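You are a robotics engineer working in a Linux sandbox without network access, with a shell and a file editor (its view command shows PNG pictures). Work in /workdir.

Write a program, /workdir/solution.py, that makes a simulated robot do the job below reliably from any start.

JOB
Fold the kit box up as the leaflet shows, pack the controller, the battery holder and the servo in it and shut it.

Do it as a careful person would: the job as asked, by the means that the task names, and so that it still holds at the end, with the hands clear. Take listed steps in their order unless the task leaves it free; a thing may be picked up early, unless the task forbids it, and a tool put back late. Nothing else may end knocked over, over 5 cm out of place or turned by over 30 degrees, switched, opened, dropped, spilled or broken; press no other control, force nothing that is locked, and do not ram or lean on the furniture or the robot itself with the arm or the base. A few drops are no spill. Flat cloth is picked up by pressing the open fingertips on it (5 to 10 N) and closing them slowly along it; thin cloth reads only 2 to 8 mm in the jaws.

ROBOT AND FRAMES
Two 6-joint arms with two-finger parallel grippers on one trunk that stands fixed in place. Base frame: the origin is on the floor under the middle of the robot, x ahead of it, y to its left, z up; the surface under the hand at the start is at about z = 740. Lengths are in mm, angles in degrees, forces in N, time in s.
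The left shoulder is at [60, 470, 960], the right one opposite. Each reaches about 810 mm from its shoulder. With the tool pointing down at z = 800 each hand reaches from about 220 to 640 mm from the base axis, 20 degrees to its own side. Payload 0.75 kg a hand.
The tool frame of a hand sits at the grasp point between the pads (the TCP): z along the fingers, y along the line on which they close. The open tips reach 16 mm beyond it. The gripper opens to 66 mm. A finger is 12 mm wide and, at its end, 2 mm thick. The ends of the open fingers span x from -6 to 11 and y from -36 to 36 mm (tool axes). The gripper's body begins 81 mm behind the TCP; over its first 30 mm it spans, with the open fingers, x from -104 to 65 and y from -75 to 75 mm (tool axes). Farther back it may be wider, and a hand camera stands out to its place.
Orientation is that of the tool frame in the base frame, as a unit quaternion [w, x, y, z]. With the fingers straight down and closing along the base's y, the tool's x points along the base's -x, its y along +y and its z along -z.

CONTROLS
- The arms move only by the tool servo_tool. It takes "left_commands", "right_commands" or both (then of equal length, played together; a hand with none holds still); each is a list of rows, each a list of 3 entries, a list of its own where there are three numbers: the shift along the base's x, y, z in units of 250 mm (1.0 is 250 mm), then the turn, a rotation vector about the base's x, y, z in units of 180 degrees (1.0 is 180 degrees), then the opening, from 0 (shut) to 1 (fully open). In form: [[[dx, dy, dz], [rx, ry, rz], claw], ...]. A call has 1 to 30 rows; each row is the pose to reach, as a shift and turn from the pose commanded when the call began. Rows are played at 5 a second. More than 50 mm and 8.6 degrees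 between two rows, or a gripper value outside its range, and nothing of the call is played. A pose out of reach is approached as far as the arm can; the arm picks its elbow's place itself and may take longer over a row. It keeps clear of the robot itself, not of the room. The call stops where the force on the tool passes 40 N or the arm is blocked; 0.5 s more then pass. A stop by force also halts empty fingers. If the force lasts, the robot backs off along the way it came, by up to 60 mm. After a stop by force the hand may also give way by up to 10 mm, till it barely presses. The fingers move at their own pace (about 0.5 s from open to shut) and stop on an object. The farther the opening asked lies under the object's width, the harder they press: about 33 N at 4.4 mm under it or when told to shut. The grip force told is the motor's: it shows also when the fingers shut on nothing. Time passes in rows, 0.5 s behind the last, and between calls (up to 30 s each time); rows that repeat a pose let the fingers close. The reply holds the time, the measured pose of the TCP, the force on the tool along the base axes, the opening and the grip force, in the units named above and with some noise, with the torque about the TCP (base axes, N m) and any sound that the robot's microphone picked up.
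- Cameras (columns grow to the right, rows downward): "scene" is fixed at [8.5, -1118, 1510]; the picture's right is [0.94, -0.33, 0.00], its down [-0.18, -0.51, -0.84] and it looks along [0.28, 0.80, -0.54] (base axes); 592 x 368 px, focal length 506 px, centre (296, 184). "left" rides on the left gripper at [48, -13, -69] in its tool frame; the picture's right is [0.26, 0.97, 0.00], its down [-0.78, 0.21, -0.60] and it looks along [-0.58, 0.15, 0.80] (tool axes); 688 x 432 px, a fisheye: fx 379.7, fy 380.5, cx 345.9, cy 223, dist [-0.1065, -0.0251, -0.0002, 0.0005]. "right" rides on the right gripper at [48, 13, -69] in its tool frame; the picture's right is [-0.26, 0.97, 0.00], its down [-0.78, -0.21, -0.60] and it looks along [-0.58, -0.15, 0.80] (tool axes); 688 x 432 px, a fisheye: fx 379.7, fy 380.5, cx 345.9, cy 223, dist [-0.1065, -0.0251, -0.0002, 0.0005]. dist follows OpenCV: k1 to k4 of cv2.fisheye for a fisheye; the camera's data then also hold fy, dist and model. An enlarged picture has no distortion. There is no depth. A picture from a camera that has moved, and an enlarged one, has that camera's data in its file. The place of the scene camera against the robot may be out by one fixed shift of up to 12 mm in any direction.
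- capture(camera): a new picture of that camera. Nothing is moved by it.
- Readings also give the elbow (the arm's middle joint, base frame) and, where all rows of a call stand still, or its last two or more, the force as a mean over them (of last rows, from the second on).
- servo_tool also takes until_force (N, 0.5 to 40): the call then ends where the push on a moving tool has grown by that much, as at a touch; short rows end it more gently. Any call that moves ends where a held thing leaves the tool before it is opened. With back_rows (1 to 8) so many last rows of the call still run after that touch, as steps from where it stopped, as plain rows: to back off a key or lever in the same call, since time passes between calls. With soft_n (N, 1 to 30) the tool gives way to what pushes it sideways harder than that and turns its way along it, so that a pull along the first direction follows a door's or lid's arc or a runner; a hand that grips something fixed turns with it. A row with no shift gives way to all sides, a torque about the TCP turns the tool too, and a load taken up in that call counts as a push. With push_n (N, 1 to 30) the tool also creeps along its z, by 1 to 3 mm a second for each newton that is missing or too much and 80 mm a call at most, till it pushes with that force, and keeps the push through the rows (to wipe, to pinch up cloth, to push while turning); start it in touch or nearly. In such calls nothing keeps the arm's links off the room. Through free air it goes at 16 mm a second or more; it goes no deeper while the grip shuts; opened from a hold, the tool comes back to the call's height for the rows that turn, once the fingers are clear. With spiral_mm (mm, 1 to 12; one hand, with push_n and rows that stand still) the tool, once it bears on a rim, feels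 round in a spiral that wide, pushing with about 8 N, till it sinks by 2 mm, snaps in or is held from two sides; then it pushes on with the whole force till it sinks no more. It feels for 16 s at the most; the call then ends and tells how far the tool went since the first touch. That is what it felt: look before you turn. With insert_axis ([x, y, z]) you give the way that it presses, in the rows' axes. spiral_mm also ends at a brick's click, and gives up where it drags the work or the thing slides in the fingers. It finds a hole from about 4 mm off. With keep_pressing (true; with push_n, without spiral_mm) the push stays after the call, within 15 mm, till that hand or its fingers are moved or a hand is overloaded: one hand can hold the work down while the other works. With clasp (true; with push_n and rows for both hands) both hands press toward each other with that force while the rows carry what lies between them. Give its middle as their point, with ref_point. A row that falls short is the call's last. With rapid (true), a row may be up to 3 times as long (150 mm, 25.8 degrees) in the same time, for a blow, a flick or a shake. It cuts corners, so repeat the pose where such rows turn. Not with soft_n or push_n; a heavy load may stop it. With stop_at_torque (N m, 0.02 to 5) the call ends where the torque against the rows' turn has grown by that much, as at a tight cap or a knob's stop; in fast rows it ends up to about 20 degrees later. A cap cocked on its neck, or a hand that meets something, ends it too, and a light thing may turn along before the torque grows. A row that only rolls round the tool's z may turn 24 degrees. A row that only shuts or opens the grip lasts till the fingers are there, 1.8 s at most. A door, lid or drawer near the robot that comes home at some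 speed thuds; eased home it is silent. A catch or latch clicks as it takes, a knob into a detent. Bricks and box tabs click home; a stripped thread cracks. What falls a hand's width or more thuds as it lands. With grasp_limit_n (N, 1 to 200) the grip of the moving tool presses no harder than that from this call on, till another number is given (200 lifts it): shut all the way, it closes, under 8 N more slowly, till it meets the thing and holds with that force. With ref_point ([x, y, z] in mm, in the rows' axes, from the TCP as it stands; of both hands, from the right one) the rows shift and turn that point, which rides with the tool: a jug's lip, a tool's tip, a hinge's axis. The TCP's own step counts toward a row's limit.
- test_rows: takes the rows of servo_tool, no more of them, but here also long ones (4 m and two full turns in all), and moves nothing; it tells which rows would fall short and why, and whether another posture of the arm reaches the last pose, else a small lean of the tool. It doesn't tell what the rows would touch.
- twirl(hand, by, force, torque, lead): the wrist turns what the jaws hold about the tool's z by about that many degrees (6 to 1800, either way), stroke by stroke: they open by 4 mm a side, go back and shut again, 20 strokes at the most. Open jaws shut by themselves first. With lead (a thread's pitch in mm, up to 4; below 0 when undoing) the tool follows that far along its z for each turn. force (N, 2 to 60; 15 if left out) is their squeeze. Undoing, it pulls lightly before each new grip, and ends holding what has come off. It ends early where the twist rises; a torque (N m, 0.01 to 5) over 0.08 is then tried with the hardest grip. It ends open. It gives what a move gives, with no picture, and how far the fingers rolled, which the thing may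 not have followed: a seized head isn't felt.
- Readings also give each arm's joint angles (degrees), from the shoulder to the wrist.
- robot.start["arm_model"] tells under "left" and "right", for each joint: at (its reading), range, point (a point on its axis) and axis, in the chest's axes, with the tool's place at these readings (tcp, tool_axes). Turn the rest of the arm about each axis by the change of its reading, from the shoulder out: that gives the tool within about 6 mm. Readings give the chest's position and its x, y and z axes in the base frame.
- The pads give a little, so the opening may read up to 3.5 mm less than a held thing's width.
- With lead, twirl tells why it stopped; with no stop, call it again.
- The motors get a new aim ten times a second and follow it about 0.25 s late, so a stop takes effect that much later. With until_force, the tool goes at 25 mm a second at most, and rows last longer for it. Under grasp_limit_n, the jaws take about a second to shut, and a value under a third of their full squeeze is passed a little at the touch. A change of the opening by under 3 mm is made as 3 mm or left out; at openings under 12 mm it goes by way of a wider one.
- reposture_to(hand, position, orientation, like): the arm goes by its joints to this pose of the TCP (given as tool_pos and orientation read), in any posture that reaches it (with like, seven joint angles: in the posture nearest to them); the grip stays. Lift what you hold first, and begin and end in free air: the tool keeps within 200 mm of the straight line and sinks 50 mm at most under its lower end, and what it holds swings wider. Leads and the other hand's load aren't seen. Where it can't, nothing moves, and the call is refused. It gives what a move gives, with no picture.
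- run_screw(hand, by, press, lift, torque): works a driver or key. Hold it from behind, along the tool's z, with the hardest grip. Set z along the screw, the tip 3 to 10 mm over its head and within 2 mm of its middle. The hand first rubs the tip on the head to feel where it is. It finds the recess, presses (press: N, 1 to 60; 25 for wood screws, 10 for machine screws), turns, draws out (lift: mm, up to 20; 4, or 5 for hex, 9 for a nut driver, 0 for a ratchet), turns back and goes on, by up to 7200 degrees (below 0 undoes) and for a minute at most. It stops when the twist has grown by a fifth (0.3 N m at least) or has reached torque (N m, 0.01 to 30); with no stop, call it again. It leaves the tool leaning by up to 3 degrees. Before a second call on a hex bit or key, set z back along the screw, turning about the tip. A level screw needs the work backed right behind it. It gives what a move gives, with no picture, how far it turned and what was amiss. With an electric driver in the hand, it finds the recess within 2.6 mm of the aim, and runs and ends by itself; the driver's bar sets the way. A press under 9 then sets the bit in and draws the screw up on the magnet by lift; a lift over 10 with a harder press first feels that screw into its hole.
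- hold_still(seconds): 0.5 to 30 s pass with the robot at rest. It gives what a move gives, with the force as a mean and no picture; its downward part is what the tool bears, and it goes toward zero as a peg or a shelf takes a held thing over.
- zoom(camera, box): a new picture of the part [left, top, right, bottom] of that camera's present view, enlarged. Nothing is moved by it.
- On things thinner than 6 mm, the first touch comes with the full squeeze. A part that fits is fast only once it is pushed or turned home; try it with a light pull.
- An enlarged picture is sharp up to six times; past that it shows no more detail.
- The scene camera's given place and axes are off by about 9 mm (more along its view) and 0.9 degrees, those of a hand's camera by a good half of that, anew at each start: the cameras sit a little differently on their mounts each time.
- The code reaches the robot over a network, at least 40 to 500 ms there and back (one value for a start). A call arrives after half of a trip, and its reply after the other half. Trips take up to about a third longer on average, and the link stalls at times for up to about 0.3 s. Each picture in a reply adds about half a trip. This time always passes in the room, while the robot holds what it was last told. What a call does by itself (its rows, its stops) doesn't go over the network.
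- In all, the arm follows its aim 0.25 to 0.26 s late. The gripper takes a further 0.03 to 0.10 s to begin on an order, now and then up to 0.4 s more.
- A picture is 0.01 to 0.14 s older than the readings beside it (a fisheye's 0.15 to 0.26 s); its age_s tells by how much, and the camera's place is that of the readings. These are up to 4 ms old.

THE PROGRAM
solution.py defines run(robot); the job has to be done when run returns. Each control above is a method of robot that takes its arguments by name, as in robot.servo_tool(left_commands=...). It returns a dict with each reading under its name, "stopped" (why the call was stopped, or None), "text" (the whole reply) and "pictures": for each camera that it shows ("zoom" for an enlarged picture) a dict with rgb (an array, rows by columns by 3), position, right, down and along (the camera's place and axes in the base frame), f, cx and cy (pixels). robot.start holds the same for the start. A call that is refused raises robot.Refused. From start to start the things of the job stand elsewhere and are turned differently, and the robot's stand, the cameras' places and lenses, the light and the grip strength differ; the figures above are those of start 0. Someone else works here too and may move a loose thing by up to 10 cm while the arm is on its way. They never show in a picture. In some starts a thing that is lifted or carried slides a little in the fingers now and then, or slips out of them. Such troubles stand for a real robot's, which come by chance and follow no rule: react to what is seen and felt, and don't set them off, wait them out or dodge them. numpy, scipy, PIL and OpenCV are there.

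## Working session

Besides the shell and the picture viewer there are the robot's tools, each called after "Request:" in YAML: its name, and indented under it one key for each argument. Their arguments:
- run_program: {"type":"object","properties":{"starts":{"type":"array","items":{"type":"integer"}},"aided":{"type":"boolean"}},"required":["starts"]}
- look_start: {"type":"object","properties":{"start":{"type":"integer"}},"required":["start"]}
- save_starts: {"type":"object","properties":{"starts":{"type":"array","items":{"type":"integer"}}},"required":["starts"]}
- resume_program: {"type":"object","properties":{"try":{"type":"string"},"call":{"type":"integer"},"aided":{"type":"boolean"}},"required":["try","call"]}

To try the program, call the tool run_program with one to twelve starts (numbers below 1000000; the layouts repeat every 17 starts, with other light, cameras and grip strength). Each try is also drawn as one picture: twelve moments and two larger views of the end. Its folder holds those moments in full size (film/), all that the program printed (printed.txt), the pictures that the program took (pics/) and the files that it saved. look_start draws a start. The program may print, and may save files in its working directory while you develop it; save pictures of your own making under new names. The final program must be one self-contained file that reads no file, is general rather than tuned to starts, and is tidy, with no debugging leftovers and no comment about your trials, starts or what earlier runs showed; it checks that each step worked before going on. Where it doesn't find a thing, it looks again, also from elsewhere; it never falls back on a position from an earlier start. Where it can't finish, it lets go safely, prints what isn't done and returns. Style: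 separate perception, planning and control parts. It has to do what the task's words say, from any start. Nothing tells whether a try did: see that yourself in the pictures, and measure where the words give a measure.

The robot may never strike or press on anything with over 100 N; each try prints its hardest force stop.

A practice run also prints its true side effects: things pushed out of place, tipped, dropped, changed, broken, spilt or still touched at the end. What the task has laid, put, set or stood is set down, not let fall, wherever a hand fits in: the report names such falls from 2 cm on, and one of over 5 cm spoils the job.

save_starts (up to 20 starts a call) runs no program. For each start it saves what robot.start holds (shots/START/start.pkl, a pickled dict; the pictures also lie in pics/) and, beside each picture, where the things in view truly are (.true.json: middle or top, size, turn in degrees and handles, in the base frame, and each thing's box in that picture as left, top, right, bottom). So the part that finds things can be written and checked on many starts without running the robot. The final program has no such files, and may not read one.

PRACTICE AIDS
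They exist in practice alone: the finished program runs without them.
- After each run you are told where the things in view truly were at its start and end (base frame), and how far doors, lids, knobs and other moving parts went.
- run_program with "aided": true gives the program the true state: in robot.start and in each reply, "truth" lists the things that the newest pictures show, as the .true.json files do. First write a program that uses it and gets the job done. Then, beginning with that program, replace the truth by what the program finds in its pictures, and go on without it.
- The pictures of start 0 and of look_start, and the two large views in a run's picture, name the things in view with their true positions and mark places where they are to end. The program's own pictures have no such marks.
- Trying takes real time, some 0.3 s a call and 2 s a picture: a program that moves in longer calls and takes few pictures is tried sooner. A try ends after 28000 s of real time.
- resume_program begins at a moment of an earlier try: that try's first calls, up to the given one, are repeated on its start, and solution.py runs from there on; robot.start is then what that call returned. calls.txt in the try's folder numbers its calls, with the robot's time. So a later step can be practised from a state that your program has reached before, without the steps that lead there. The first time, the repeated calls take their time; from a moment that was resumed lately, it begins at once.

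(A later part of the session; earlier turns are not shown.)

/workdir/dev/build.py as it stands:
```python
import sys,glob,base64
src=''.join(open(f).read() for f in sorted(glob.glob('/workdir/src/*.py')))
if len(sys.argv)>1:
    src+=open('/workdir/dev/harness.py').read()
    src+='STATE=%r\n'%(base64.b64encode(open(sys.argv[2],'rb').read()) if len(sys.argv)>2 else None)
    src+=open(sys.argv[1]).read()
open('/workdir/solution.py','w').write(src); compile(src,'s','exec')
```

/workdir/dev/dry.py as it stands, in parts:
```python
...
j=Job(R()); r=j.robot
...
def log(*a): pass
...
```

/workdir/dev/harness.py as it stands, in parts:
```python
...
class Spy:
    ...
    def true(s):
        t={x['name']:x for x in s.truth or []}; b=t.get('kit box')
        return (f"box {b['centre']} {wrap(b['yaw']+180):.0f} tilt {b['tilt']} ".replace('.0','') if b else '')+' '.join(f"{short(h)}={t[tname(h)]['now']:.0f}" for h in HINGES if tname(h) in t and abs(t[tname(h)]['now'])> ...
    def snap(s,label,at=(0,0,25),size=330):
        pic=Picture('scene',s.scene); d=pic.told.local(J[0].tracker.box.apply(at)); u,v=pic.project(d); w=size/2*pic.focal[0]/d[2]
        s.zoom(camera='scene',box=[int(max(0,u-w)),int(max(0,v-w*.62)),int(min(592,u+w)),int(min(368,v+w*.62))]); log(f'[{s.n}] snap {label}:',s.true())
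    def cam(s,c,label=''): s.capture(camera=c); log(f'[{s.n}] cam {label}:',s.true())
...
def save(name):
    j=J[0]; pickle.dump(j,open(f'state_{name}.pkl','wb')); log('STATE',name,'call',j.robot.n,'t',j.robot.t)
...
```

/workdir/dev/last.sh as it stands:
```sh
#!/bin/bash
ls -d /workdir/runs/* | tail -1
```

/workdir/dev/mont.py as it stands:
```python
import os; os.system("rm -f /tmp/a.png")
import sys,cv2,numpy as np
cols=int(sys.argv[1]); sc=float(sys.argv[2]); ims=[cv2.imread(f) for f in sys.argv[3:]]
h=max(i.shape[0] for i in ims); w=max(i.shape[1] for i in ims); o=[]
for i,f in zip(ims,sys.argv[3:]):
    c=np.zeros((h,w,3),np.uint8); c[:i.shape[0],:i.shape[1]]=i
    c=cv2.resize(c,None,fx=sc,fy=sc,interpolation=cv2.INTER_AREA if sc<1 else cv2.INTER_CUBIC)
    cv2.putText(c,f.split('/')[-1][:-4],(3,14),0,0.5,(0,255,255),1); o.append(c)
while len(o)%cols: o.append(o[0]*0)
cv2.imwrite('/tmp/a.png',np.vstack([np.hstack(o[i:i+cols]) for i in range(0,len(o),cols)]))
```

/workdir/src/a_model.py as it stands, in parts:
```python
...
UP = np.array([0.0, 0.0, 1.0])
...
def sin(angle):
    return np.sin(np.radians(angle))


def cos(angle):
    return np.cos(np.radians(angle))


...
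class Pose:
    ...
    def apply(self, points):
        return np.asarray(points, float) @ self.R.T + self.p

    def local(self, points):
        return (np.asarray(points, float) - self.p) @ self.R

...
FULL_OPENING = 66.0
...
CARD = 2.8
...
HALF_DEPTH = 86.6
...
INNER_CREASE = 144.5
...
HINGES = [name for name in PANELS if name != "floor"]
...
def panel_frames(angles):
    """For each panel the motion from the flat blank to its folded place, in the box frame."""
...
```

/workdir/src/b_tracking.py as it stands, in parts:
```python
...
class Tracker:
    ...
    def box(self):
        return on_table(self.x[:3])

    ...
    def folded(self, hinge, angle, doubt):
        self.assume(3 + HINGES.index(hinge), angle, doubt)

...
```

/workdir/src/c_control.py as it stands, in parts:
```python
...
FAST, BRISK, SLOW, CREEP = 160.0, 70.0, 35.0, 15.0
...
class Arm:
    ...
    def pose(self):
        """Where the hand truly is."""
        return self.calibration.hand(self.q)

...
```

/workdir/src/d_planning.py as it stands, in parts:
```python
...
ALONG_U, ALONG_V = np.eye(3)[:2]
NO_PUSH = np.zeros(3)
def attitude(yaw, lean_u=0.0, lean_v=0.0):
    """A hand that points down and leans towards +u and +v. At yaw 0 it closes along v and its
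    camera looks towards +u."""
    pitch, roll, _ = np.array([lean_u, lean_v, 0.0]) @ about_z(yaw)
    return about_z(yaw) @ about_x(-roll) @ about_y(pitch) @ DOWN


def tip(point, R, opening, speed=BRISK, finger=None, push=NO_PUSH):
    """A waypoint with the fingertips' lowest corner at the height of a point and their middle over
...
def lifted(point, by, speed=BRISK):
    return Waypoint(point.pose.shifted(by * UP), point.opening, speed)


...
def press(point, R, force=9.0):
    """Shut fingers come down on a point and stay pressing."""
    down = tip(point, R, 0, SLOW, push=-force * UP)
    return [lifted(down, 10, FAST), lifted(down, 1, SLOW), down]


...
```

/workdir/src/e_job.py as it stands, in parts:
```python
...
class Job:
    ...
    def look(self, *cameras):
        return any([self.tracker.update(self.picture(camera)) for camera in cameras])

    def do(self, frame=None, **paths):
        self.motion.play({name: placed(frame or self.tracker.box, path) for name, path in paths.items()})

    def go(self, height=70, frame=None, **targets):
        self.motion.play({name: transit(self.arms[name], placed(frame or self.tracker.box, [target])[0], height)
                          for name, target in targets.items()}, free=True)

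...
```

```bash
cd /workdir; cat src/b_perception.py src/b_tracking.py; cat dev/dry.py dev/core.py dev/clear.py
```

```text
# ----------------------------------------------------------------------------------------
# Perception: pictures and calibration
# ----------------------------------------------------------------------------------------

CELL = 4.0
TABLE_CELLS = np.stack(np.meshgrid(np.arange(60, 860, CELL), np.arange(-760, 760, CELL), [TABLE_Z], indexing="ij"),
                       axis=-1)[:, :, 0]


class Picture:
    """A picture with its lens and the camera pose that came with it."""

    def __init__(self, camera, data):
        self.camera = camera
        self.smooth = cv2.GaussianBlur(np.asarray(data["rgb"], np.float32), (0, 0), 0.7)
        axes = np.stack([data["right"], data["down"], data["along"]], axis=1)
        self.told = Pose(data["position"], Rotation.from_matrix(axes).as_matrix())
        self.focal = np.array([data["f"], data.get("fy", data["f"])])
        self.fisheye = data.get("dist") if data.get("model") == "fisheye" else None
        self.centre = np.array([data["cx"], data["cy"]]) - (0.5 if self.fisheye is None else 0.0)

    def project(self, points):
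        """Pixels of points in the camera's frame."""
        if self.fisheye is None:
            return self.centre + self.focal * points[..., :2] / np.maximum(points[..., 2:], 1.0)
        radius = np.hypot(points[..., :1], points[..., 1:2]) + 1e-9
        angle = np.arctan2(radius, points[..., 2:])
        bent = angle * np.polyval([*self.fisheye[::-1], 1.0], np.minimum(angle, 1.3) ** 2)
        return self.centre + self.focal * points[..., :2] * bent / radius

    def profiles(self, pixels, normals, reach):
        """Colours along the normals through the pixels, every half pixel."""
        steps = np.arange(-reach, reach + 0.1, 0.5)
        at = (pixels[:, None] + steps[None, :, None] * normals[:, None]).astype(np.float32)
        return steps, cv2.remap(self.smooth, at[..., 0], at[..., 1], cv2.INTER_LINEAR, borderValue=(np.nan,) * 3)

    def dark_masses(self):
        """Where the robot's own black limbs show."""
        return grown(shrunk(self.smooth.max(-1) < 70, 6), 6)


def top_view(picture, camera):
    """The picture laid out on the table's cells."""
    at = picture.project(camera.local(TABLE_CELLS)).astype(np.float32)
    return cv2.remap(picture.smooth, at[..., 0], at[..., 1], cv2.INTER_LINEAR)


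def grown(mask, radius):
    return cv2.dilate(np.uint8(mask), cv2.getStructuringElement(cv2.MORPH_ELLIPSE, (2 * radius + 1,) * 2)) > 0


def shrunk(mask, radius):
    return ~grown(~mask, radius)


def edge_normals(project, points, along, outside):
    """Pixels of edge points and the edges' normals there, towards the outside points."""
    pixels = project(points)
    tangent = unit(project(points + along) - pixels)
    normals = np.stack([tangent[:, 1], -tangent[:, 0]], axis=1)
    return pixels, normals * np.where(((project(outside) - pixels) * normals).sum(1) < 0, -1, 1)[:, None]


def strongest_step(picture, pixels, normals, reach, strength):
    """Along each normal the place where strength(inside, just inside, just outside, outside)
    of the colours peaks, and that peak."""
    steps, colours = picture.profiles(pixels, normals, reach + 4)
    score = np.nan_to_num(strength(colours[:, :-16], colours[:, 6:-10], colours[:, 10:-6], colours[:, 16:]))
    best, row = score.argmax(1).clip(1, score.shape[1] - 2), np.arange(len(score))
    before, peak, after = score[row, best - 1], score[row, best], score[row, best + 1]
    fine = np.clip(0.25 * (before - after) / (before - 2 * peak + after - 1e-6), -0.25, 0.25)
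    return pixels + normals * (steps[best + 8] + fine)[:, None], peak * (peak >= before) * (peak >= after)


def value_at(mask, pixels):
    """A mask's values at the pixels; False outside of it."""
    cell = np.rint(pixels + 1).clip(0, np.array(mask.shape[::-1]) + 1).astype(int)
    return np.pad(mask, 1)[cell[..., 1], cell[..., 0]]


def brightness(rgb):
    return rgb @ np.float32([0.4, 0.5, 0.1])


def is_table(rgb):
    red, green, blue = np.moveaxis(np.float32(rgb), -1, 0)
    return (red > 1.3 * green) & (red > 1.3 * blue) & (red > 45) & (green < 2.1 * blue)


def is_pale(rgb):
    rgb = np.float32(rgb)
    return (rgb.min(-1) > 0.62 * rgb.max(-1)) & (rgb[..., 1] > 85)


class Calibration:
    """How one arm and its camera differ from what the robot tells."""

    SPREAD = np.r_[1.2, 0.8, 0.8, 2.5, 2.5, 2.0, [2.0] * 3, 0.4, 0.4, 0.4, 0.4, [0.6] * 3, [0.25] * 3]

    def __init__(self, name, start):
        self.side = SIDES[name]
        self.told_mount = read_pose(start, name).inverse() @ Picture(name, start["pictures"][name]).told
        self.mount = self.told_mount
        self.errors = np.zeros(len(self.SPREAD))

    def hand(self, q, errors=None):
        """True hand pose for the motors' angles. The errors are the joints' zeros, the shift
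        and tilt of the arm's foot, the bending of two links and the camera's seat."""
        e = self.errors if errors is None else errors
        bending = np.array([0, e[11] * (q[1] - 35) / 30, e[12] * (q[2] - 75) / 30, 0, 0, 0])
        foot = Pose(shoulder(self.side))
        return foot.nudged(np.r_[e[6:11], 0]) @ foot.inverse() @ forward(self.side, q + e[:6] + bending)

    def joints(self, pose):
        """The motors' angles for a true hand pose."""
        ideal = inverse(self.side, pose)
        q = ideal - self.errors[:6]
        for _ in range(2):
            q = q + wrap(ideal - inverse(self.side, self.hand(q)))
        return q

    def joints_at(self, picture):
        return inverse(self.side, picture.told @ self.told_mount.inverse())

    def camera(self, q, errors=None):
        e = self.errors if errors is None else errors
        return self.hand(q, e) @ Pose().nudged(e[13:]) @ self.mount

    def camera_of(self, picture):
        return self.camera(self.joints_at(picture))

    def seat_camera(self, picture):
        """Find how the camera sits from the outline of the fully open fingers."""
        points, along, within = finger_outline(FULL_OPENING)
        twist, weights = np.zeros(6), 0.3 / np.array([4, 4, 6, 0.5, 0.5, 0.5])

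        def seen(twist, at=points):
            return picture.project(self.told_mount.nudged(twist).local(at))

        def off_finger(inside, near, far, _):
            return brightness(far - near) * (brightness(inside) < 65)

        for reach in (40, 25, 12, 6, 3):
            pixels, normals = edge_normals(lambda at: seen(twist, at), points, along, within)
            found, peak = strongest_step(picture, pixels, -normals, reach, off_finger)
            fit = least_squares(lambda t: np.r_[((seen(t) - found) * normals).sum(1)[peak > 15], t * weights],
                                twist, loss="soft_l1", f_scale=reach / 10)
            twist = fit.x
        if (np.abs(fit.fun[:-6]) < 0.8).sum() < 0.75 * len(points):
            return False
        self.mount = self.told_mount.nudged(twist)
        return True


# ----------------------------------------------------------------------------------------
# Perception: the box, found by fitting the rims of its panels to the edges of the card
# ----------------------------------------------------------------------------------------

class CardEdges:
    """The places in a picture where pale card ends in a brown cut or against the table."""

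    TURN_WEIGHT = 25.0

    def __init__(self, picture):
        blue = picture.smooth[..., 2]
        rows, columns = np.nonzero(cv2.Canny(blue.astype(np.uint8), 40, 60, L2gradient=True))
        slope = np.gradient(cv2.GaussianBlur(blue, (0, 0), 1.0))
        normals = -unit(np.stack([slope[1][rows, columns], slope[0][rows, columns]], axis=1))

        def off_card(inside, near, far, outside):
            def warm(colour):
                ratio = (colour + 1) / (inside + 1)
                return (ratio[..., 2] < 0.75) & (ratio[..., 0] > 1.2 * ratio[..., 2])
            return (near - far)[..., 2] * is_pale(inside) * (warm(far) | warm(outside))

        pixels, peak = strongest_step(picture, np.stack([columns, rows], axis=1), normals, 1.5, off_card)
        keep = (peak > 18) & ~value_at(grown(picture.dark_masses(), 4), pixels)
        self.pixels, self.normals = pixels[keep], normals[keep]
        self.tree = cKDTree(np.hstack([self.pixels, self.TURN_WEIGHT * self.normals]))

    def nearest(self, pixels, normals):
        """For each pixel the nearest like edge: how far along the normal, and how far in all."""
        if not len(self.pixels):
            return np.zeros(len(pixels)), np.full(len(pixels), np.inf)
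        index = self.tree.query(np.hstack([pixels, self.TURN_WEIGHT * normals]))[1]
        step = self.pixels[index] - pixels
        across = (step * normals).sum(1)
        beside = np.maximum(np.linalg.norm(step - across[:, None] * normals, axis=1) - 4, 0)
        alike = (self.normals[index] * normals).sum(1) > 0.85
        return across, np.where(alike, np.hypot(across, beside), np.inf)


class Rims:
    """Points along the outlines of all panels, and which of them a camera can make out."""

    CORNER = np.array([-160, -360])

    def __init__(self):
        self.map = np.full((580, 320), -1, np.int32)
        loops = [(k, panel.outline) for k, panel in enumerate(PANELS.values())]
        for k, outline in loops:
            cv2.fillPoly(self.map, [np.rint(outline[:, :2] - self.CORNER).astype(np.int32)], k)
        loops += [(0, slot) for slot in SLOTS]
        for slot in SLOTS:
            cv2.fillPoly(self.map, [np.rint(slot[:, :2] - self.CORNER).astype(np.int32)], -1)
        samples = [(k, a + unit(b - a) * step, unit(b - a))
                   for k, outline in loops for a, b in zip(outline, np.roll(outline, -1, axis=0))
                   for length in [np.linalg.norm(b - a)] if length > 10
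                   for step in np.linspace(4, length - 4, int(length / 5))]
        self.panel, self.points, self.along = map(np.array, zip(*samples))
        self.outward = np.cross(self.along, UP)
        self.cut = self.panel_at(self.points + 1.6 * self.outward) < 0
        self.moved_by = np.array([[hinge in chain_of(name) for hinge in HINGES] for name in PANELS])[self.panel]

    def panel_at(self, points):
        cell = np.rint(points[:, :2] - self.CORNER).clip(0, np.array(self.map.shape[::-1]) - 1).astype(int)
        return self.map[cell[:, 1], cell[:, 0]]

    def first_card(self, frames, eye, points):
        """How far beyond each point the ray from the eye first meets a panel."""
        distance = np.linalg.norm(points - eye, axis=1)
        nearest = np.full(len(points), np.inf)
        for k, frame in enumerate(frames.values()):
            origin, rays = frame.local(eye), (points - eye) @ frame.R / distance[:, None]
            length = (CARD / 2 - origin[2]) / (rays[:, 2] + 1e-9)
            hit = (length > 0) & (self.panel_at(origin + length[:, None] * rays) == k)
            nearest = np.where(hit, np.minimum(nearest, length), nearest)
        return nearest - distance

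    def seen_from(self, eye, frames):
        """Indices, places, directions along and out of the rim points that show from the eye."""
        R = np.array([frame.R for frame in frames.values()])[self.panel]
        points, along, outward = (np.einsum("nij,nj->ni", R, v) for v in (self.points, self.along, self.outward))
        points += np.array([frame.p for frame in frames.values()])[self.panel]
        back = unit(eye - points)
        facing = (back * R[:, :, 2]).sum(1)
        points += (R[:, :, 2] * np.sign(facing)[:, None] + 0.6 * outward * ~self.cut[:, None]) * CARD / 2
        before_table = np.isinf(self.first_card(frames, eye, points + 2.5 * outward))
        shows_cut = self.cut & ((back * outward).sum(1) > 0.25)
        index = np.nonzero((self.first_card(frames, eye, points) > -1) & (np.abs(facing) > 0.06)
                           & (before_table | shows_cut))[0]
        return index, points[index], along[index], outward[index]


RIMS = Rims()
Sighting = namedtuple("Sighting", "camera angles information support count")


class BoxFit:
    """Fits the camera's pose in the box frame and the hinge angles to one picture."""

    def __init__(self, picture):
        self.picture, self.edges = picture, CardEdges(picture)
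        open_view = is_pale(picture.smooth) | is_table(picture.smooth)
        self.clear = cv2.blur(open_view.astype(np.float32), (21, 21), borderType=cv2.BORDER_CONSTANT) > 0.55

    def match(self, camera, angles):
        """The rim points in clear view, with their distances to the picture's edges."""
        index, points, along, outward = RIMS.seen_from(camera.p, panel_frames(angles))
        pixels, normals = edge_normals(lambda at: self.picture.project(camera.local(at)), points, along, points + outward)
        keep = value_at(self.clear, pixels)
        return index[keep], points[keep], pixels[keep], normals[keep], *self.edges.nearest(pixels[keep], normals[keep])

    def agreement(self, camera, angles, tolerance, hinge=None):
        """Rim points that lie on an edge, less half of those that do not."""
        index, *_, distance = self.match(camera, angles)
        if hinge:
            distance = distance[RIMS.moved_by[index, HINGES.index(hinge)]]
        return (1.5 * np.exp(-(distance / tolerance) ** 2) - 0.5).sum()

    def refine(self, camera, angles, prior, scales):
        """Robust Gauss-Newton steps; the prior is (camera, angles, information matrix)."""
        for scale in scales:
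            index, points, pixels, normals, across, distance = self.match(camera, angles)
            slope = np.stack([((self.picture.project(camera.local(points + step)) - pixels) * normals).sum(1)
                              for step in 0.1 * np.eye(3)], axis=1) * 10
            pivots, axes = hinge_lines(panel_frames(angles))
            swing = (np.cross(axes, points[:, None] - pivots) * slope[:, None]).sum(2) * RIMS.moved_by[index]
            J = np.hstack([-slope, -np.radians(np.cross(points - camera.p, slope)), np.radians(swing)])
            noise = 1.0 + (1.0 + 2.0 * ~RIMS.cut[index]) * np.linalg.norm(slope, axis=1) * 0.5
            weight = 1 / (1 + (distance / scale) ** 2) ** 2 / (noise**2 + scale**2 / 4)
            information = J.T @ (J * weight[:, None])
            astray = np.r_[prior[0].twist_to(camera), [angles[name] - prior[1][name] for name in HINGES]]
            step = np.linalg.solve(information + prior[2], J.T @ (weight * across) - prior[2] @ astray)
            camera, angles = camera.nudged(step[:6]), {name: angles[name] + by for name, by in zip(HINGES, step[6:])}
        on_edge = distance < 1.0 + 1.2 * np.linalg.norm(slope, axis=1)
        return Sighting(camera, angles, information, on_edge.sum() / max(len(index), 1), int(on_edge.sum()))

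    def sight(self, camera, angles, covariance):
        """The best fit near a guess with the given covariance."""
        prior = (camera, angles, np.linalg.inv(covariance))
        rough = self.refine(camera, angles, prior, (30, 20, 12, 8))
        camera, angles = rough.camera, rough.angles
        for name, doubt in zip(HINGES, np.sqrt(np.diag(covariance)[6:])):
            if doubt > 4:
                tried = [angles[name], *(prior[1][name] + np.arange(-2.5 * doubt, 2.5 * doubt, 3.0))]
                angles[name] = max(tried, key=lambda angle: self.agreement(camera, {**angles, name: angle}, 5, name)
                                   - ((angle - prior[1][name]) / doubt) ** 2)
        return self.refine(camera, angles, prior, (8, 5, 3, 2, 2))


def locate_box(picture, camera, angles, near, yaws):
    """The box's rough place: where its outline best matches the picture laid out on the table."""
    view = top_view(picture, camera)
    pale, table = np.float32(is_pale(view)), np.float32(is_table(view))
    frames, half, best = panel_frames(angles), 100, (-np.inf, None)
    for yaw in yaws:
        box, inside = on_table([*near[:2], yaw]), np.zeros((2 * half + 1,) * 2, np.uint8)
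        for name, panel in PANELS.items():
            rays = box.apply(frames[name].apply(panel.outline)) - camera.p
            shadow = camera.p + rays * (TABLE_Z - camera.p[2]) / np.minimum(rays[:, 2:], -20)
            cv2.fillPoly(inside, [np.rint((shadow - box.p)[:, 1::-1] / CELL + half).astype(np.int32)], 1)
        around = grown(inside, 4) & (inside == 0)
        score = sum(cv2.filter2D(evidence, -1, np.float32(mask), borderType=cv2.BORDER_CONSTANT)
                    for evidence, mask in ((0.3 * pale - table, inside), (table - pale, around)))
        cell = np.unravel_index(score.argmax(), score.shape)
        if score[cell] > best[0]:
            best = (score[cell], np.array([*TABLE_CELLS[cell][:2], yaw]))
    return best[1]


class Tracker:
    """A Kalman filter over both arms' calibrations, the box's place and its hinge angles."""

    SCATTER = np.diag([1.0] * 3 + [0.25] * 3 + [0.2] * len(HINGES)) ** 2

    def __init__(self, calibrations):
        self.calibrations = calibrations
        own, size = 3 + len(HINGES), len(Calibration.SPREAD)
        self.parts = {name: slice(own + k * size, own + (k + 1) * size) for k, name in enumerate(SIDES)}
        self.x = np.zeros(own + 2 * size)
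        self.P = np.diag(np.r_[np.full(own, 0.2), Calibration.SPREAD, Calibration.SPREAD] ** 2)

    @property
    def place(self):
        return self.x[:3].copy()

    @property
    def box(self):
        return on_table(self.x[:3])

    @property
    def angles(self):
        return dict(zip(HINGES, self.x[3:]))

    def doubt(self, hinge):
        return np.sqrt(np.diag(self.P)[3 + HINGES.index(hinge)])

    def assume(self, index, value, doubt):
        self.x[index], self.P[index], self.P[:, index] = value, 0, 0
        self.P[index, index] = doubt**2

    def moved(self, place, doubt):
        """The box is now within so many mm of the place."""
        for index, share in enumerate((1, 1, 0.35)):
            self.assume(index, place[index], doubt * share)

    def folded(self, hinge, angle, doubt):
        self.assume(3 + HINGES.index(hinge), angle, doubt)

    def expected(self, name, q, x):
        """The camera's pose in the box frame for a state, and the matrix of its and the angles' slopes."""
        def camera(state):
            return on_table(state[:3]).inverse() @ self.calibrations[name].camera(q, state[self.parts[name]])

        pose, H = camera(x), np.eye(len(self.SCATTER), len(x), -3)
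        for k in [0, 1, 2, *range(len(x))[self.parts[name]]]:
            H[:6, k] = pose.twist_to(camera(x + 0.01 * (np.arange(len(x)) == k))) * 100
        return pose, H

    def absorb(self, fit):
        """Update from a hand camera's picture, if the box shows in it about where it is expected."""
        name = fit.picture.camera
        q = self.calibrations[name].joints_at(fit.picture)
        camera, H = self.expected(name, q, self.x)
        self.sighting = sighting = fit.sight(camera, self.angles, H @ self.P @ H.T + self.SCATTER)
        if sighting.count < 35 or sighting.support < 0.65:
            return False
        x = self.x
        for _ in range(2):
            camera, H = self.expected(name, q, x)
            weight = np.linalg.inv(H @ self.P @ H.T + self.SCATTER)
            misfit = np.r_[camera.twist_to(sighting.camera), list(sighting.angles.values()) - x[3:3 + len(HINGES)]]
            x = self.x + self.P @ H.T @ weight @ (misfit + H @ (x - self.x))
        learnt = weight - weight @ np.linalg.inv(weight + sighting.information) @ weight
        self.x, self.P = x, self.P - self.P @ H.T @ learnt @ H @ self.P
        self.P = (self.P + self.P.T) / 2
        for name, part in self.parts.items():
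            self.calibrations[name].errors = x[part].copy()
        return True

    def update(self, picture):
        """Update from a hand camera's picture, searching all of it if the box has been moved."""
        fit = BoxFit(picture)
        if self.absorb(fit):
            return True
        before = self.x.copy(), self.P.copy()
        camera = self.calibrations[picture.camera].camera_of(picture)
        place = locate_box(picture, camera, self.angles, self.place, self.place[2] + np.arange(-42, 43, 6))
        self.moved(locate_box(picture, camera, self.angles, place, place[2] + np.arange(-6, 7, 2)), 15)
        if self.absorb(fit):
            return True
        self.x, self.P = before
        return False
# offline dry run: python3 dry.py "code using j"
from core import *
import core,inspect
S=pickle.load(open('/workdir/shots/14/start.pkl','rb'))
class R:
    start=S
    def __getattr__(s,n): return lambda *a,**k: S
T=[0]
def box_points(j):
    fr=panel_frames(j.tracker.angles); names=list(PANELS)
    return j.tracker.box.apply(np.vstack([fr[n].apply(RIMS.points[RIMS.panel==k]) for k,n in enumerate(names)])),np.concatenate([[n]*(RIMS.panel==k).sum() for k,n in enumerate(names)])
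def play(s,paths,free=False,**o):
    sm={n:a.sample(paths[n]) if n in paths else [(a.goal,a.opening,a.push)] for n,a in s.arms.items()}; N=max(map(len,sm.values())); o=''; pts={}; T[0]+=N/5+.8+.4*free
    bp,bn=box_points(j); tree=cKDTree(bp)
    for n,v in sm.items():
        a=s.arms[n]; pts[n]=[p.apply(hand_hull(g)) for p,g,_ in v]
        if n not in paths: continue
        reach=max(np.linalg.norm(p.apply(-WRIST_TO_TIP)-shoulder(SIDES[n])) for p,g,_ in v); Q=np.array([inverse(a.side,p) for p,g,_ in v]); P=np.vstack(pts[n])
        plat=np.maximum(P[:,0]-172,np.abs(P[:,2]-800)-32).min(); body=np.vstack([p[56:] for p in pts[n]]); d,i=tree.query(body)
        o+=f' | {n[0]} {reach:.0f}'
        if Q[:,4].min()<25: o+=f' q5={Q[:,4].min():.0f}'
        if Q[:,4].max()>115: o+=f' q5={Q[:,4].max():.0f}'
        if abs(Q[:,5]).max()>150: o+=f' q6={abs(Q[:,5]).max():.0f}'
        if plat<20: o+=f' PLAT {plat:.0f}'
        if body[:,2].min()<770: o+=f' TABLE {body[:,2].min()-740:.0f}'
        if d.min()<20: o+=f' BOX {bn[i[d.argmin()]]} {d.min():.0f}'
        a.goal,a.opening,a.push=v[-1]; a.q=Q[-1]; a.width=44.5 if 40<a.opening<42 else a.opening
    hh=min(cKDTree(pts['left'][min(k,len(pts['left'])-1)]).query(pts['right'][min(k,len(pts['right'])-1)])[0].min() for k in range(N))
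    if hh<45: o+=f' HANDS {hh:.0f}'
    f=[f for f in inspect.stack()[1:] if f.function not in('go','do')][0]
    print(f'{T[0]:.0f}s {f.function}:{f.lineno}{o}')
core.Motion.play=play; core.Job.look=lambda *a,**k:True
_c=Job.choose
def ch(*a,**k): c=_c(*a,**k); print("      chose",np.array(c).round().astype(int)); return c
core.Job.choose=ch
j=Job(R()); r=j.robot
def at(place,**ang):
    j.tracker.moved(place,1)
    for h in HINGES:
        k=''.join(w[0] for w in h.split()) if ' ' in h else h
        if k in ang: j.tracker.folded(h,ang[k],1)
TRAY=dict(fs=90,ns=90,ffe=90,nfe=90,fbe=80,nbe=80,front=90,top=90,inner=90)
def log(*a): pass
exec(sys.argv[1])
import glob,pickle,sys,types
for f in sorted(glob.glob('/workdir/src/*.py')): exec(compile(open(f).read(),f,'exec'))
sys.modules['kit']=sys.modules[__name__]
np.set_printoptions(precision=2,suppress=True,linewidth=200,floatmode='fixed')
import os; os.system('rm -f /tmp/a.png')
# clearances of the planned moves of a run: reach, q5, hand-hand, platform
from core import *
D=pickle.load(open(sys.argv[1]+'/rec.pkl','rb'))
for m in D['moves']:
    N=max(len(v) for v in m['s'].values()); o=''; pts={}
    for n,v in m['s'].items():
        pts[n]=[Pose(p,R).apply(hand_hull(g)) for p,R,g in v]
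        if len(v)==1: continue
        reach=max(np.linalg.norm(p-R@WRIST_TO_TIP-shoulder(SIDES[n])) for p,R,g in v); Q=np.array([D['cal'][n].joints(Pose(p,R)) for p,R,g in v]); P=np.vstack(pts[n])
        plat=np.maximum(P[:,0]-172,np.abs(P[:,2]-800)-32).min()
        if reach>530: o+=f' {n} reach {reach:.0f}'
        if Q[:,4].min()<22: o+=f' {n} q5 {Q[:,4].min():.0f}'
        if abs(Q[:,5]).max()>155: o+=f' {n} q6 {abs(Q[:,5]).max():.0f}'
        if plat<20: o+=f' {n} platform {plat:.0f}'
    hh=min(cKDTree(pts['left'][min(k,len(pts['left'])-1)]).query(pts['right'][min(k,len(pts['right'])-1)])[0].min() for k in range(N))
    if hh<35: o+=f' hands {hh:.0f}'
    if o: print(m['n'],o)
```

```bash
cd /workdir; d=runs/027_start14; ls $d; cat $d/log.txt; tail -5 $d/calls.txt; nproc; free -g
```

```text
c045_right.jpg
c050_right.jpg
c056_left.jpg
c061_left.jpg
calls.txt
film
film.png
log.txt
moves.txt
pics
printed.txt
rec.pkl
solution.py
state_back_ears.pkl
state_front_ears.pkl
[45] look r ok 189 0.93 [400.6 -39.9  -3.5] T404,-43,-4 ns=83?/79 nfe=-5?/-5 nbe=73/76
  !! 48 stopped in row 7 (right hand): the held thing left the tool; the commanded pose is now the measured one []
[50] look r ok 117 0.97 [402.4 -41.5  -3.2] T405,-43,-4 fs=79/79 fbe=79/78 ns=83?/79 nfe=-5?/-5
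STATE back_ears call 50 t 119.6
[56] look l ok 133 0.75 [402.1 -39.5  -3.4] T405,-43,-4 ns=81/80 nfe=74/75
  !! 59 stopped in row 5 (left hand): the held thing left the tool; the commanded pose is now the measured one []
[61] look l ok 101 0.83 [403.2 -39.4  -3.3] T405,-43,-4 fs=79/78 ffe=75?/81
STATE front_ears call 61 t 151.0
57 140.4 s servo_tool
58 145.5 s servo_tool
59 147.5 s servo_tool
60 151.0 s servo_tool
61 151.2 s capture
2
               total        used        free      shared  buff/cache   available
Mem:               3           0           3           0           0           3
Swap:              0           0           0
```

```bash
cd /workdir/dev; python3 mont.py 2 1 ../runs/027_start14/c061_left.jpg ../runs/027_start14/c050_right.jpg; ls ../runs/027_start14/film; cp /tmp/a.png /tmp/b.png
```

```text
00_9s.png
01_28s.png
02_33s.png
03_49s.png
04_65s.png
05_76s.png
06_89s.png
07_101s.png
08_116s.png
09_131s.png
10_140s.png
11_151s.png
```

View /workdir/runs/027_start14/film.png

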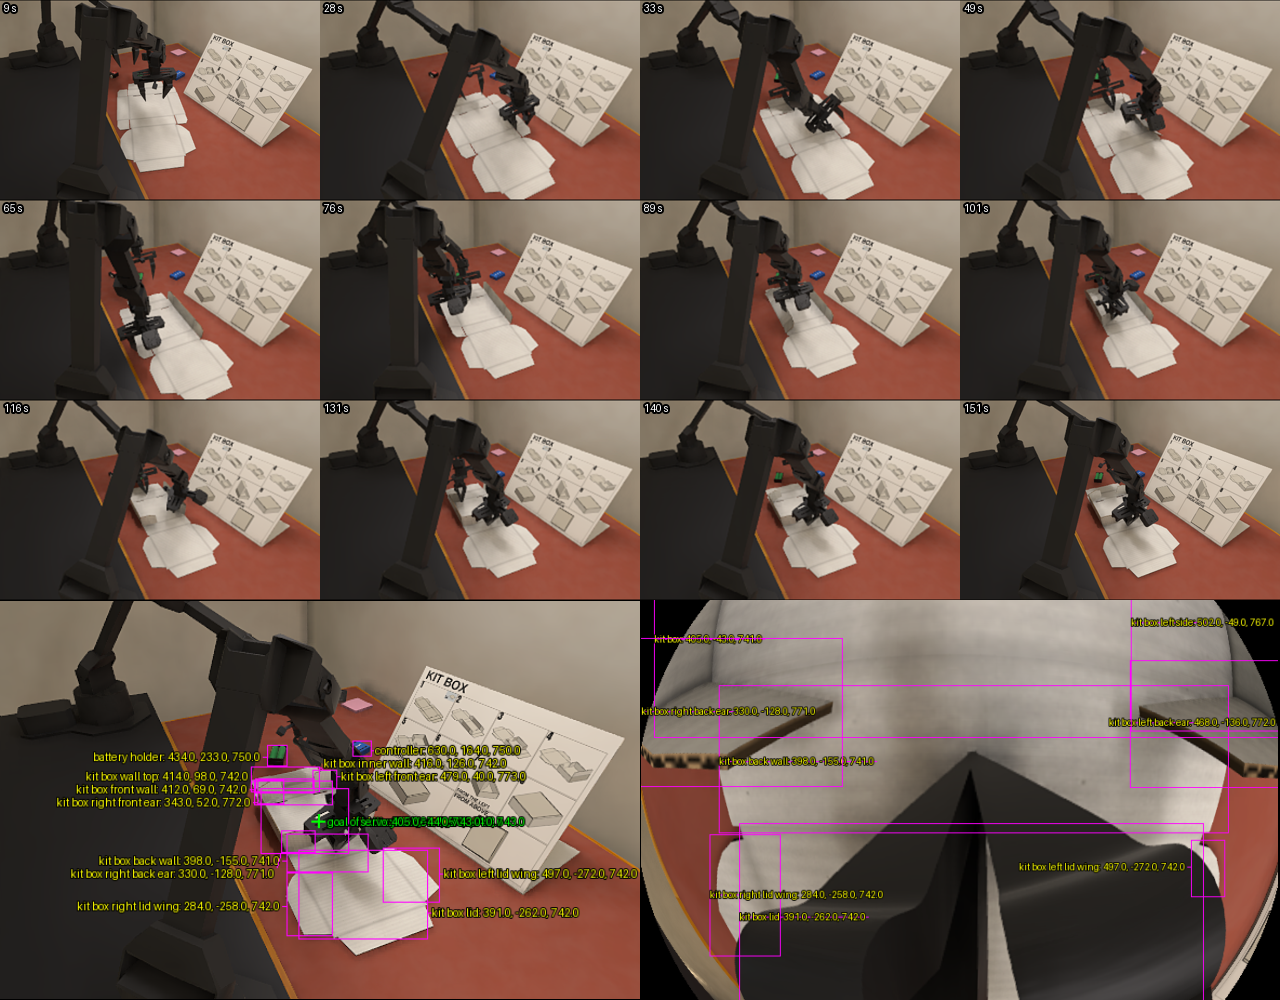

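```bash
cd /workdir; cat >> src/d_planning.py <<'EOF'


def prise(crease, outward, length, top, R, force=8.0):
    """The outer fingertip presses on the cut edge of a panel that lies flat and lifts it by friction."""
    def at(radius, angle, speed, push):
        return tip(crease * [1, 1, 0] + radius * (cos(angle) * outward + sin(angle) * UP), R, FULL_OPENING, speed, outward, push)

    beside = at(length + 8, 0, SLOW, -2.5 * UP)
    path = [lifted(beside, 30), lifted(beside, 4), beside, at(length, 0, CREEP, -2.5 * UP)]
    path += [at(length, 0, CREEP, -1.5 * UP - part * force * outward) for part in (0.5, 1, 1)]
    path += [at(length, a, SLOW, -force * (cos(a) * outward + sin(a) * UP)) for a in np.linspace(0, top, 4)[1:]]
    return path + [at(length + 14, 0.6 * top, BRISK, NO_PUSH)]


def roll_point(front, rolled, radius):
    """A point on the inner wall's outside, with the front wall at one angle and the rest rolled over it by another."""
    frames = panel_frames({**dict.fromkeys(HINGES, 0), "front": front, "top": rolled / 2, "inner": rolled / 2})
    return frames["inner"].apply([0, INNER_CREASE + radius, 0])


def push_front_over(yaw, lean_u):
    """From under the inner wall's end: stands the front wall up and bends the rest over it."""
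    stages = [(4, 0, 35), (12, 6, 35), (25, 10, 35), (40, 12, 35), (55, 14, 35), (70, 16, 32), (85, 18, 28), (91, 40, 25),
              (91, 60, 22), (91, 80, 20), (91, 100, 20), (91, 120, 20)]
    return [tip(roll_point(front, rolled, 38), attitude(yaw, lean_u, lean), FULL_OPENING, BRISK, ALONG_V)
            for front, rolled, lean in stages]


def roll_in(front, rolled, yaw, lean_u):
    """The inner finger takes the inner wall round and down while the outer one comes up behind the front wall."""
    def at(front, rolled, clear=0.0):
        point = roll_point(front, rolled, 36) + clear * ALONG_V
        lean = np.interp(rolled, [100, 170], [14, 0])
        behind = HALF_DEPTH + np.interp(rolled, [95, 125], [26, 1])
        opening = min(FULL_OPENING, (behind - point[1]) / cos(lean)) if rolled > 95 else FULL_OPENING
        return tip(point, attitude(yaw, lean_u, lean), opening, BRISK if rolled < 95 else SLOW, -ALONG_V)

    start = at(front, rolled, 12)
    return [lifted(start, 30), start] + [at(angle, rolled + 8) for angle in np.linspace(front, 90, 4)] + [
        at(90, angle) for angle in np.linspace(rolled + 20, 180, 12)]
EOF
cat > dev/exp.py <<'EOF'
def exp(j,r):
    crease=np.array([0,HALF_DEPTH,1.4])
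    p=prise(crease,ALONG_V,108.8,28,attitude(0,0,35))
    j.go(60,left=p[0]); j.look('left')
    j.do(left=p[:-1]); r.snap('prised',(0,110,25),260)
    j.do(left=p[-1:]+[p[1]]); log(r.true())
    p=push_front_over(0,0)
    j.do(left=p[:7]); log(r.true())
    j.do(left=p[7:]); r.cam('left','over')
    j.do(left=[p[-3],p[-5],lifted(p[5],25),lifted(p[3],45)]); 
    for h,a in (('front',45),('top',30),('inner',30)): j.tracker.folded(h,a,10)
    j.look('left'); r.snap('rest',(0,110,25),260)
    save('over')
EOF
cd dev; python3 dry.py "
at((403,-39,-3),fs=80,ns=80,ffe=80,nfe=75,fbe=78,nbe=75)
hold = press((0, -115, CARD), attitude(-75, 0, -10)); j.go(right=hold[-1],left=tip((40,80,76),attitude(0),66))
crease=np.array([0,HALF_DEPTH,1.4])
p=prise(crease,ALONG_V,108.8,28,attitude(0,0,35))
j.go(60,left=p[0]); j.do(left=p); j.do(left=push_front_over(0,0)); p=roll_in(45,60,0,0); j.go(left=p[0]); j.do(left=p)
for w in p: print(w.pose.p,w.opening)
"; cd ..; python3 dev/build.py dev/exp.py runs/027_start14/state_front_ears.pkl
```

```text
3s <module>:3 | l 586 | r 546
6s <module>:6 | l 559
11s <module>:6 | l 428
16s <module>:6 | l 552 HANDS 39
18s <module>:6 | l 549 HANDS 43
23s <module>:6 | l 554
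[  0.00 160.50 101.28] 66.0
[  0.00 160.50  71.28] 66.0
[  0.00 143.22  69.94] 66.0
[  0.00 122.58  73.70] 66.0
[  0.00 101.66  71.99] 66.0
[ 0.00 81.91 64.92] 66.0
[ 0.00 78.97 57.33] 66.0
[ 0.00 77.81 51.31] 66.0
[ 0.00 77.57 45.20] 66.0
[ 0.00 74.31 40.89] 57.493988215536994
[ 0.00 71.33 36.86] 47.77240003887163
[ 0.00 68.97 32.90] 37.72491813605287
[ 0.00 70.60 28.70] 34.265377118259266
[ 0.00 72.59 25.01] 30.155154436294143
[ 0.00 74.88 21.90] 25.492345964577616
[ 0.00 77.41 19.43] 20.384945068645983
[ 0.00 80.13 17.62] 14.948762653255983
[ 0.00 82.95 16.40] 9.299999999999983
```

```bash
cd /workdir; python3 - <<'EOF'
s=open('src/d_planning.py').read()
s=s.replace("attitude(yaw, lean_u, lean), FULL_OPENING, BRISK, ALONG_V)\n            for front","attitude(yaw, lean_u, lean), FULL_OPENING if rolled < 30 else 30, BRISK, ALONG_V)\n            for front")
open('src/d_planning.py','w').write(s)
s=open('dev/exp.py').read()
s=s.replace("def exp(j,r):\n","""def exp(j,r):
    hold = press((0, -30, CARD), attitude(-80, 0, -30),12)
    j.go(right=hold[0],left=tip((0,150,80),attitude(0,0,30),66)); j.do(right=hold)
""")
open('dev/exp.py','w').write(s)
EOF
cd dev; python3 dry.py "
at((403,-39,-3),fs=80,ns=80,ffe=80,nfe=75,fbe=78,nbe=75)
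hold = press((0, -30, CARD), attitude(-80, 0, -30),12); j.go(right=hold[-1],left=tip((0,150,80),attitude(0,0,30),66))
crease=np.array([0,HALF_DEPTH,1.4])
p=prise(crease,ALONG_V,108.8,28,attitude(0,0,35))
j.go(60,left=p[0]); j.do(left=p); j.do(left=push_front_over(0,0)); p=roll_in(45,60,0,0); j.go(left=p[0]); j.do(left=p)
"; cd ..; python3 dev/build.py dev/exp.py runs/027_start14/state_front_ears.pkl
```

```text
3s <module>:3 | l 454 | r 552 BOX near back ear 18
5s <module>:6 | l 429
10s <module>:6 | l 428
15s <module>:6 | l 539 HANDS 24
17s <module>:6 | l 537 HANDS 28
22s <module>:6 | l 554 HANDS 18
```

Request:
resume_program:
  try: "027_start14"
  call: 61
  aided: true

```text
start 14: the program ran to its end; ended at 174 s after 13 calls; force stops 0; side effects: kit box is still touched; picture: runs/028_start14/film.png
truly, at the start (base frame, mm): kit box middle [388.0, -5.0, 741.0], turned 162.0 degrees; controller middle [630.0, 164.0, 750.0], turned 20.0 degrees; kit box inside top [388.0, -7.0, 743.0], turned 162.0 degrees; battery holder middle [434.0, 233.0, 750.0], turned -120.0 degrees; servo middle [321.0, 323.0, 750.0], turned 115.0 degrees; kit box back wall middle [354.0, -112.0, 741.0], turned to -0.0 degrees (shut 90.0, open 0.0); kit box right side middle [277.0, 31.0, 741.0], turned to 0.0 degrees (shut 90.0, open 0.0); kit box right back ear middle [243.0, -76.0, 741.0], turned to 0.0 degrees (shut 90.0, open 0.0); kit box front wall middle [422.0, 102.0, 741.0], turned to -0.0 degrees (shut 90.0, open 0.0); kit box left side middle [500.0, -41.0, 741.0], turned to 0.0 degrees (shut 90.0, open 0.0); kit box left back ear middle [466.0, -147.0, 741.0], turned to 0.0 degrees (shut 90.0, open 0.0); kit box right front ear middle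 [311.0, 138.0, 741.0], turned to -0.0 degrees (shut 90.0, open 0.0); kit box wall top middle [431.0, 130.0, 741.0], turned to -0.0 degrees (shut 90.0, open 0.0); kit box lid middle [321.0, -214.0, 741.0], turned to 0.0 degrees (shut 90.0, open 0.0); kit box inner wall middle [440.0, 157.0, 741.0], turned to -0.0 degrees (shut 90.0, open 0.0); kit box left front ear middle [534.0, 67.0, 741.0], turned to -0.0 degrees (shut 90.0, open 0.0)
truly, at the end (base frame, mm): kit box middle [405.0, -42.0, 741.0], turned 176.0 degrees; controller middle [630.0, 164.0, 750.0], turned 20.0 degrees; kit box inside top [405.0, -44.0, 743.0], turned 176.0 degrees; battery holder middle [434.0, 233.0, 750.0], turned -120.0 degrees; kit box back wall middle [398.0, -154.0, 742.0], turned to 0.2 degrees (shut 90.0, open 0.0); kit box left back ear middle [469.0, -136.0, 772.0], turned to 78.0 degrees (shut 90.0, open 0.0); kit box right back ear middle [331.0, -128.0, 771.0], turned to 76.2 degrees (shut 90.0, open 0.0); kit box left side middle [502.0, -49.0, 767.0], turned to 77.9 degrees (shut 90.0, open 0.0); kit box right side middle [309.0, -36.0, 767.0], turned to 79.9 degrees (shut 90.0, open 0.0); kit box left front ear middle [479.0, 41.0, 773.0], turned to 81.0 degrees (shut 90.0, open 0.0); kit box right front ear middle [343.0, 53.0, 772.0], turned to 75.0 degrees (shut 90.0, open 0.0); kit box wall top middle [414.0, 99.0, 742.0], turned to 0.7 degrees (shut 90.0, open 0.0); kit box front wall middle [412.0, 70.0, 741.0], turned to -0.0 degrees (shut 90.0, open 0.0); kit box inner wall middle [416.0, 127.0, 742.0], turned to 0.9 degrees (shut 90.0, open 0.0); kit box lid middle [391.0, -261.0, 742.0], turned to -0.2 degrees (shut 90.0, open 0.0); kit box left lid wing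 middle [497.0, -271.0, 742.0], turned to 0.4 degrees (shut 90.0, open 0.0)
truly, parts that move: kit box back wall turns from 90 (shut) to 0 (open) degrees: -0 at the start, -0.4 to 0.2 on the way, 0.2 at the end; kit box right side turns from 90 (shut) to 0 (open) degrees: 0 at the start, 0 to 84.8 on the way, 79.9 at the end; kit box right back ear turns from 90 (shut) to 0 (open) degrees: 0 at the start, -5 to 110.1 on the way, 76.2 at the end; kit box front wall turns from 90 (shut) to 0 (open) degrees: -0 at the start, -0.1 to 0.2 on the way, -0 at the end; kit box left side turns from 90 (shut) to 0 (open) degrees: 0 at the start, 0 to 92 on the way, 77.9 at the end; kit box left back ear turns from 90 (shut) to 0 (open) degrees: 0 at the start, -1.5 to 146.3 on the way, 78 at the end; kit box right front ear turns from 90 (shut) to 0 (open) degrees: -0 at the start, -5 to 109.7 on the way, 75 at the end; kit box wall top turns from 90 (shut) to 0 (open) degrees: -0 at the start, -0 to 1 on the way, 0.7 at the end
```

```bash
cd /workdir; d=$(sh dev/last.sh); cat $d/moves.txt; cd dev; python3 mont.py 2 0.9 $d/c0*.jpg
```

```text
  62 t154 r~ [  0 -31  14] e [-0.3 -0.6 -1.6] F [-10 -10   7] w0.0 25N
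  62 t154 l~ [ -2 151  95] e [-1.7  1.3 -3.1] F [12 -9 -6] w66.0 0N
  63 t155 r  [  1 -30   6] e [0.5 0.  0.6] F [-10 -10  24] w0.0 25N
  64 t157 l~ [  1 178  48] e [ 1.3  1.6 -1.9] F [ 0 -1  4] w66.0 0N
[65] look l ok 95 0.77 [403.1 -40.2  -3.1] T405,-43,-4 ffe=80/81
  66 t162 l  [ -6 150  66] e [-5.6 -5.7 -5.2] F [-3  2 -8] w66.0 0N
[67] snap prised: box [405, -43, 741] -4 tilt 0 fs=78 ffe=81 fbe=78 ns=80 nfe=75 nbe=76
  68 t164 l  [ -1 176  24] e [-0.7 -0.4 -0.5] F [-9  6  6] w66.0 0N
box [405, -43, 741] -4 tilt 0 fs=78 ffe=81 fbe=78 ns=80 nfe=75 nbe=76
  69 t167 l  [ -2  54 112] e [-1.8 -0.  -0.6] F [-15  14   0] w66.0 0N
box [405, -42, 741] -4 tilt 0 fs=78 ffe=81 fbe=78 ns=80 nfe=75 nbe=76
  70 t169 l  [ 0 31 45] e [ 0.1 -1.1  2. ] F [ 4 -5  4] w30.0 0N
[71] cam over: box [405, -42, 741] -4 tilt 0 fs=78 ffe=81 fbe=78 ns=80 nfe=75 nbe=76
  72 t173 l  [  0 128 131] e [-0.4 -0.4 -2. ] F [ 15 -10  -3] w66.0 0N
[73] look l FAIL 32 0.20 [403.1 -40.2  -3.1] T405,-42,-4 front=45?/-0 top=30?/1 inner=30?/1
[74] snap rest: box [405, -42, 741] -4 tilt 0 fs=78 ffe=81 fbe=78 ns=80 nfe=75 nbe=76
STATE over call 74 t 172.7
```

View /tmp/a.png

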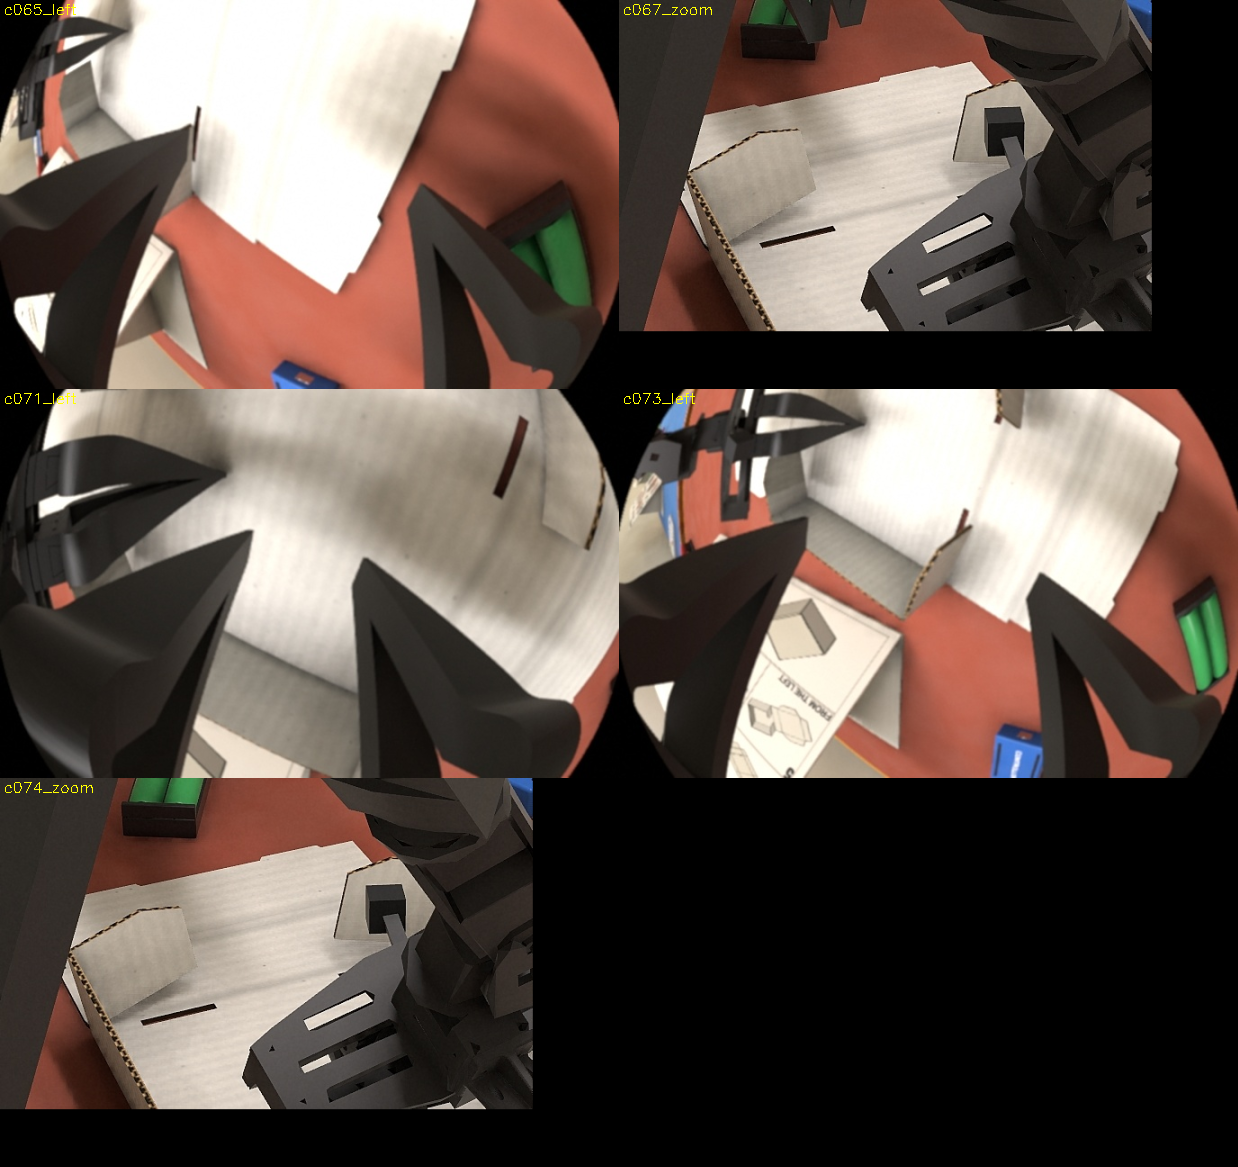

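```bash
cd /workdir; cat > dev/exp.py <<'EOF'
def exp(j,r):
    hold = press((0, -30, CARD), attitude(-80, 0, -30),12)
    crease=np.array([0,HALF_DEPTH,1.4])
    p=prise(crease,ALONG_V,108.8,12,attitude(0,0,35))
    j.go(60,right=hold[0],left=p[0]); j.do(right=hold); j.look('left'); save('ready')
    L=j.arms['left']
    def A(l): log(l,j.tracker.box.local(L.pose.apply([0,33,0])),L.force); r.zoom(camera='left',box=[380,140,560,260])
    j.do(left=p[1:3]); A('down')
    j.do(left=p[3:4]); A('edge')
    j.do(left=p[4:7]); A('push')
    j.do(left=p[7:8]); A('4')
EOF
python3 dev/build.py dev/exp.py runs/027_start14/state_front_ears.pkl
```

```text
(no output)
```

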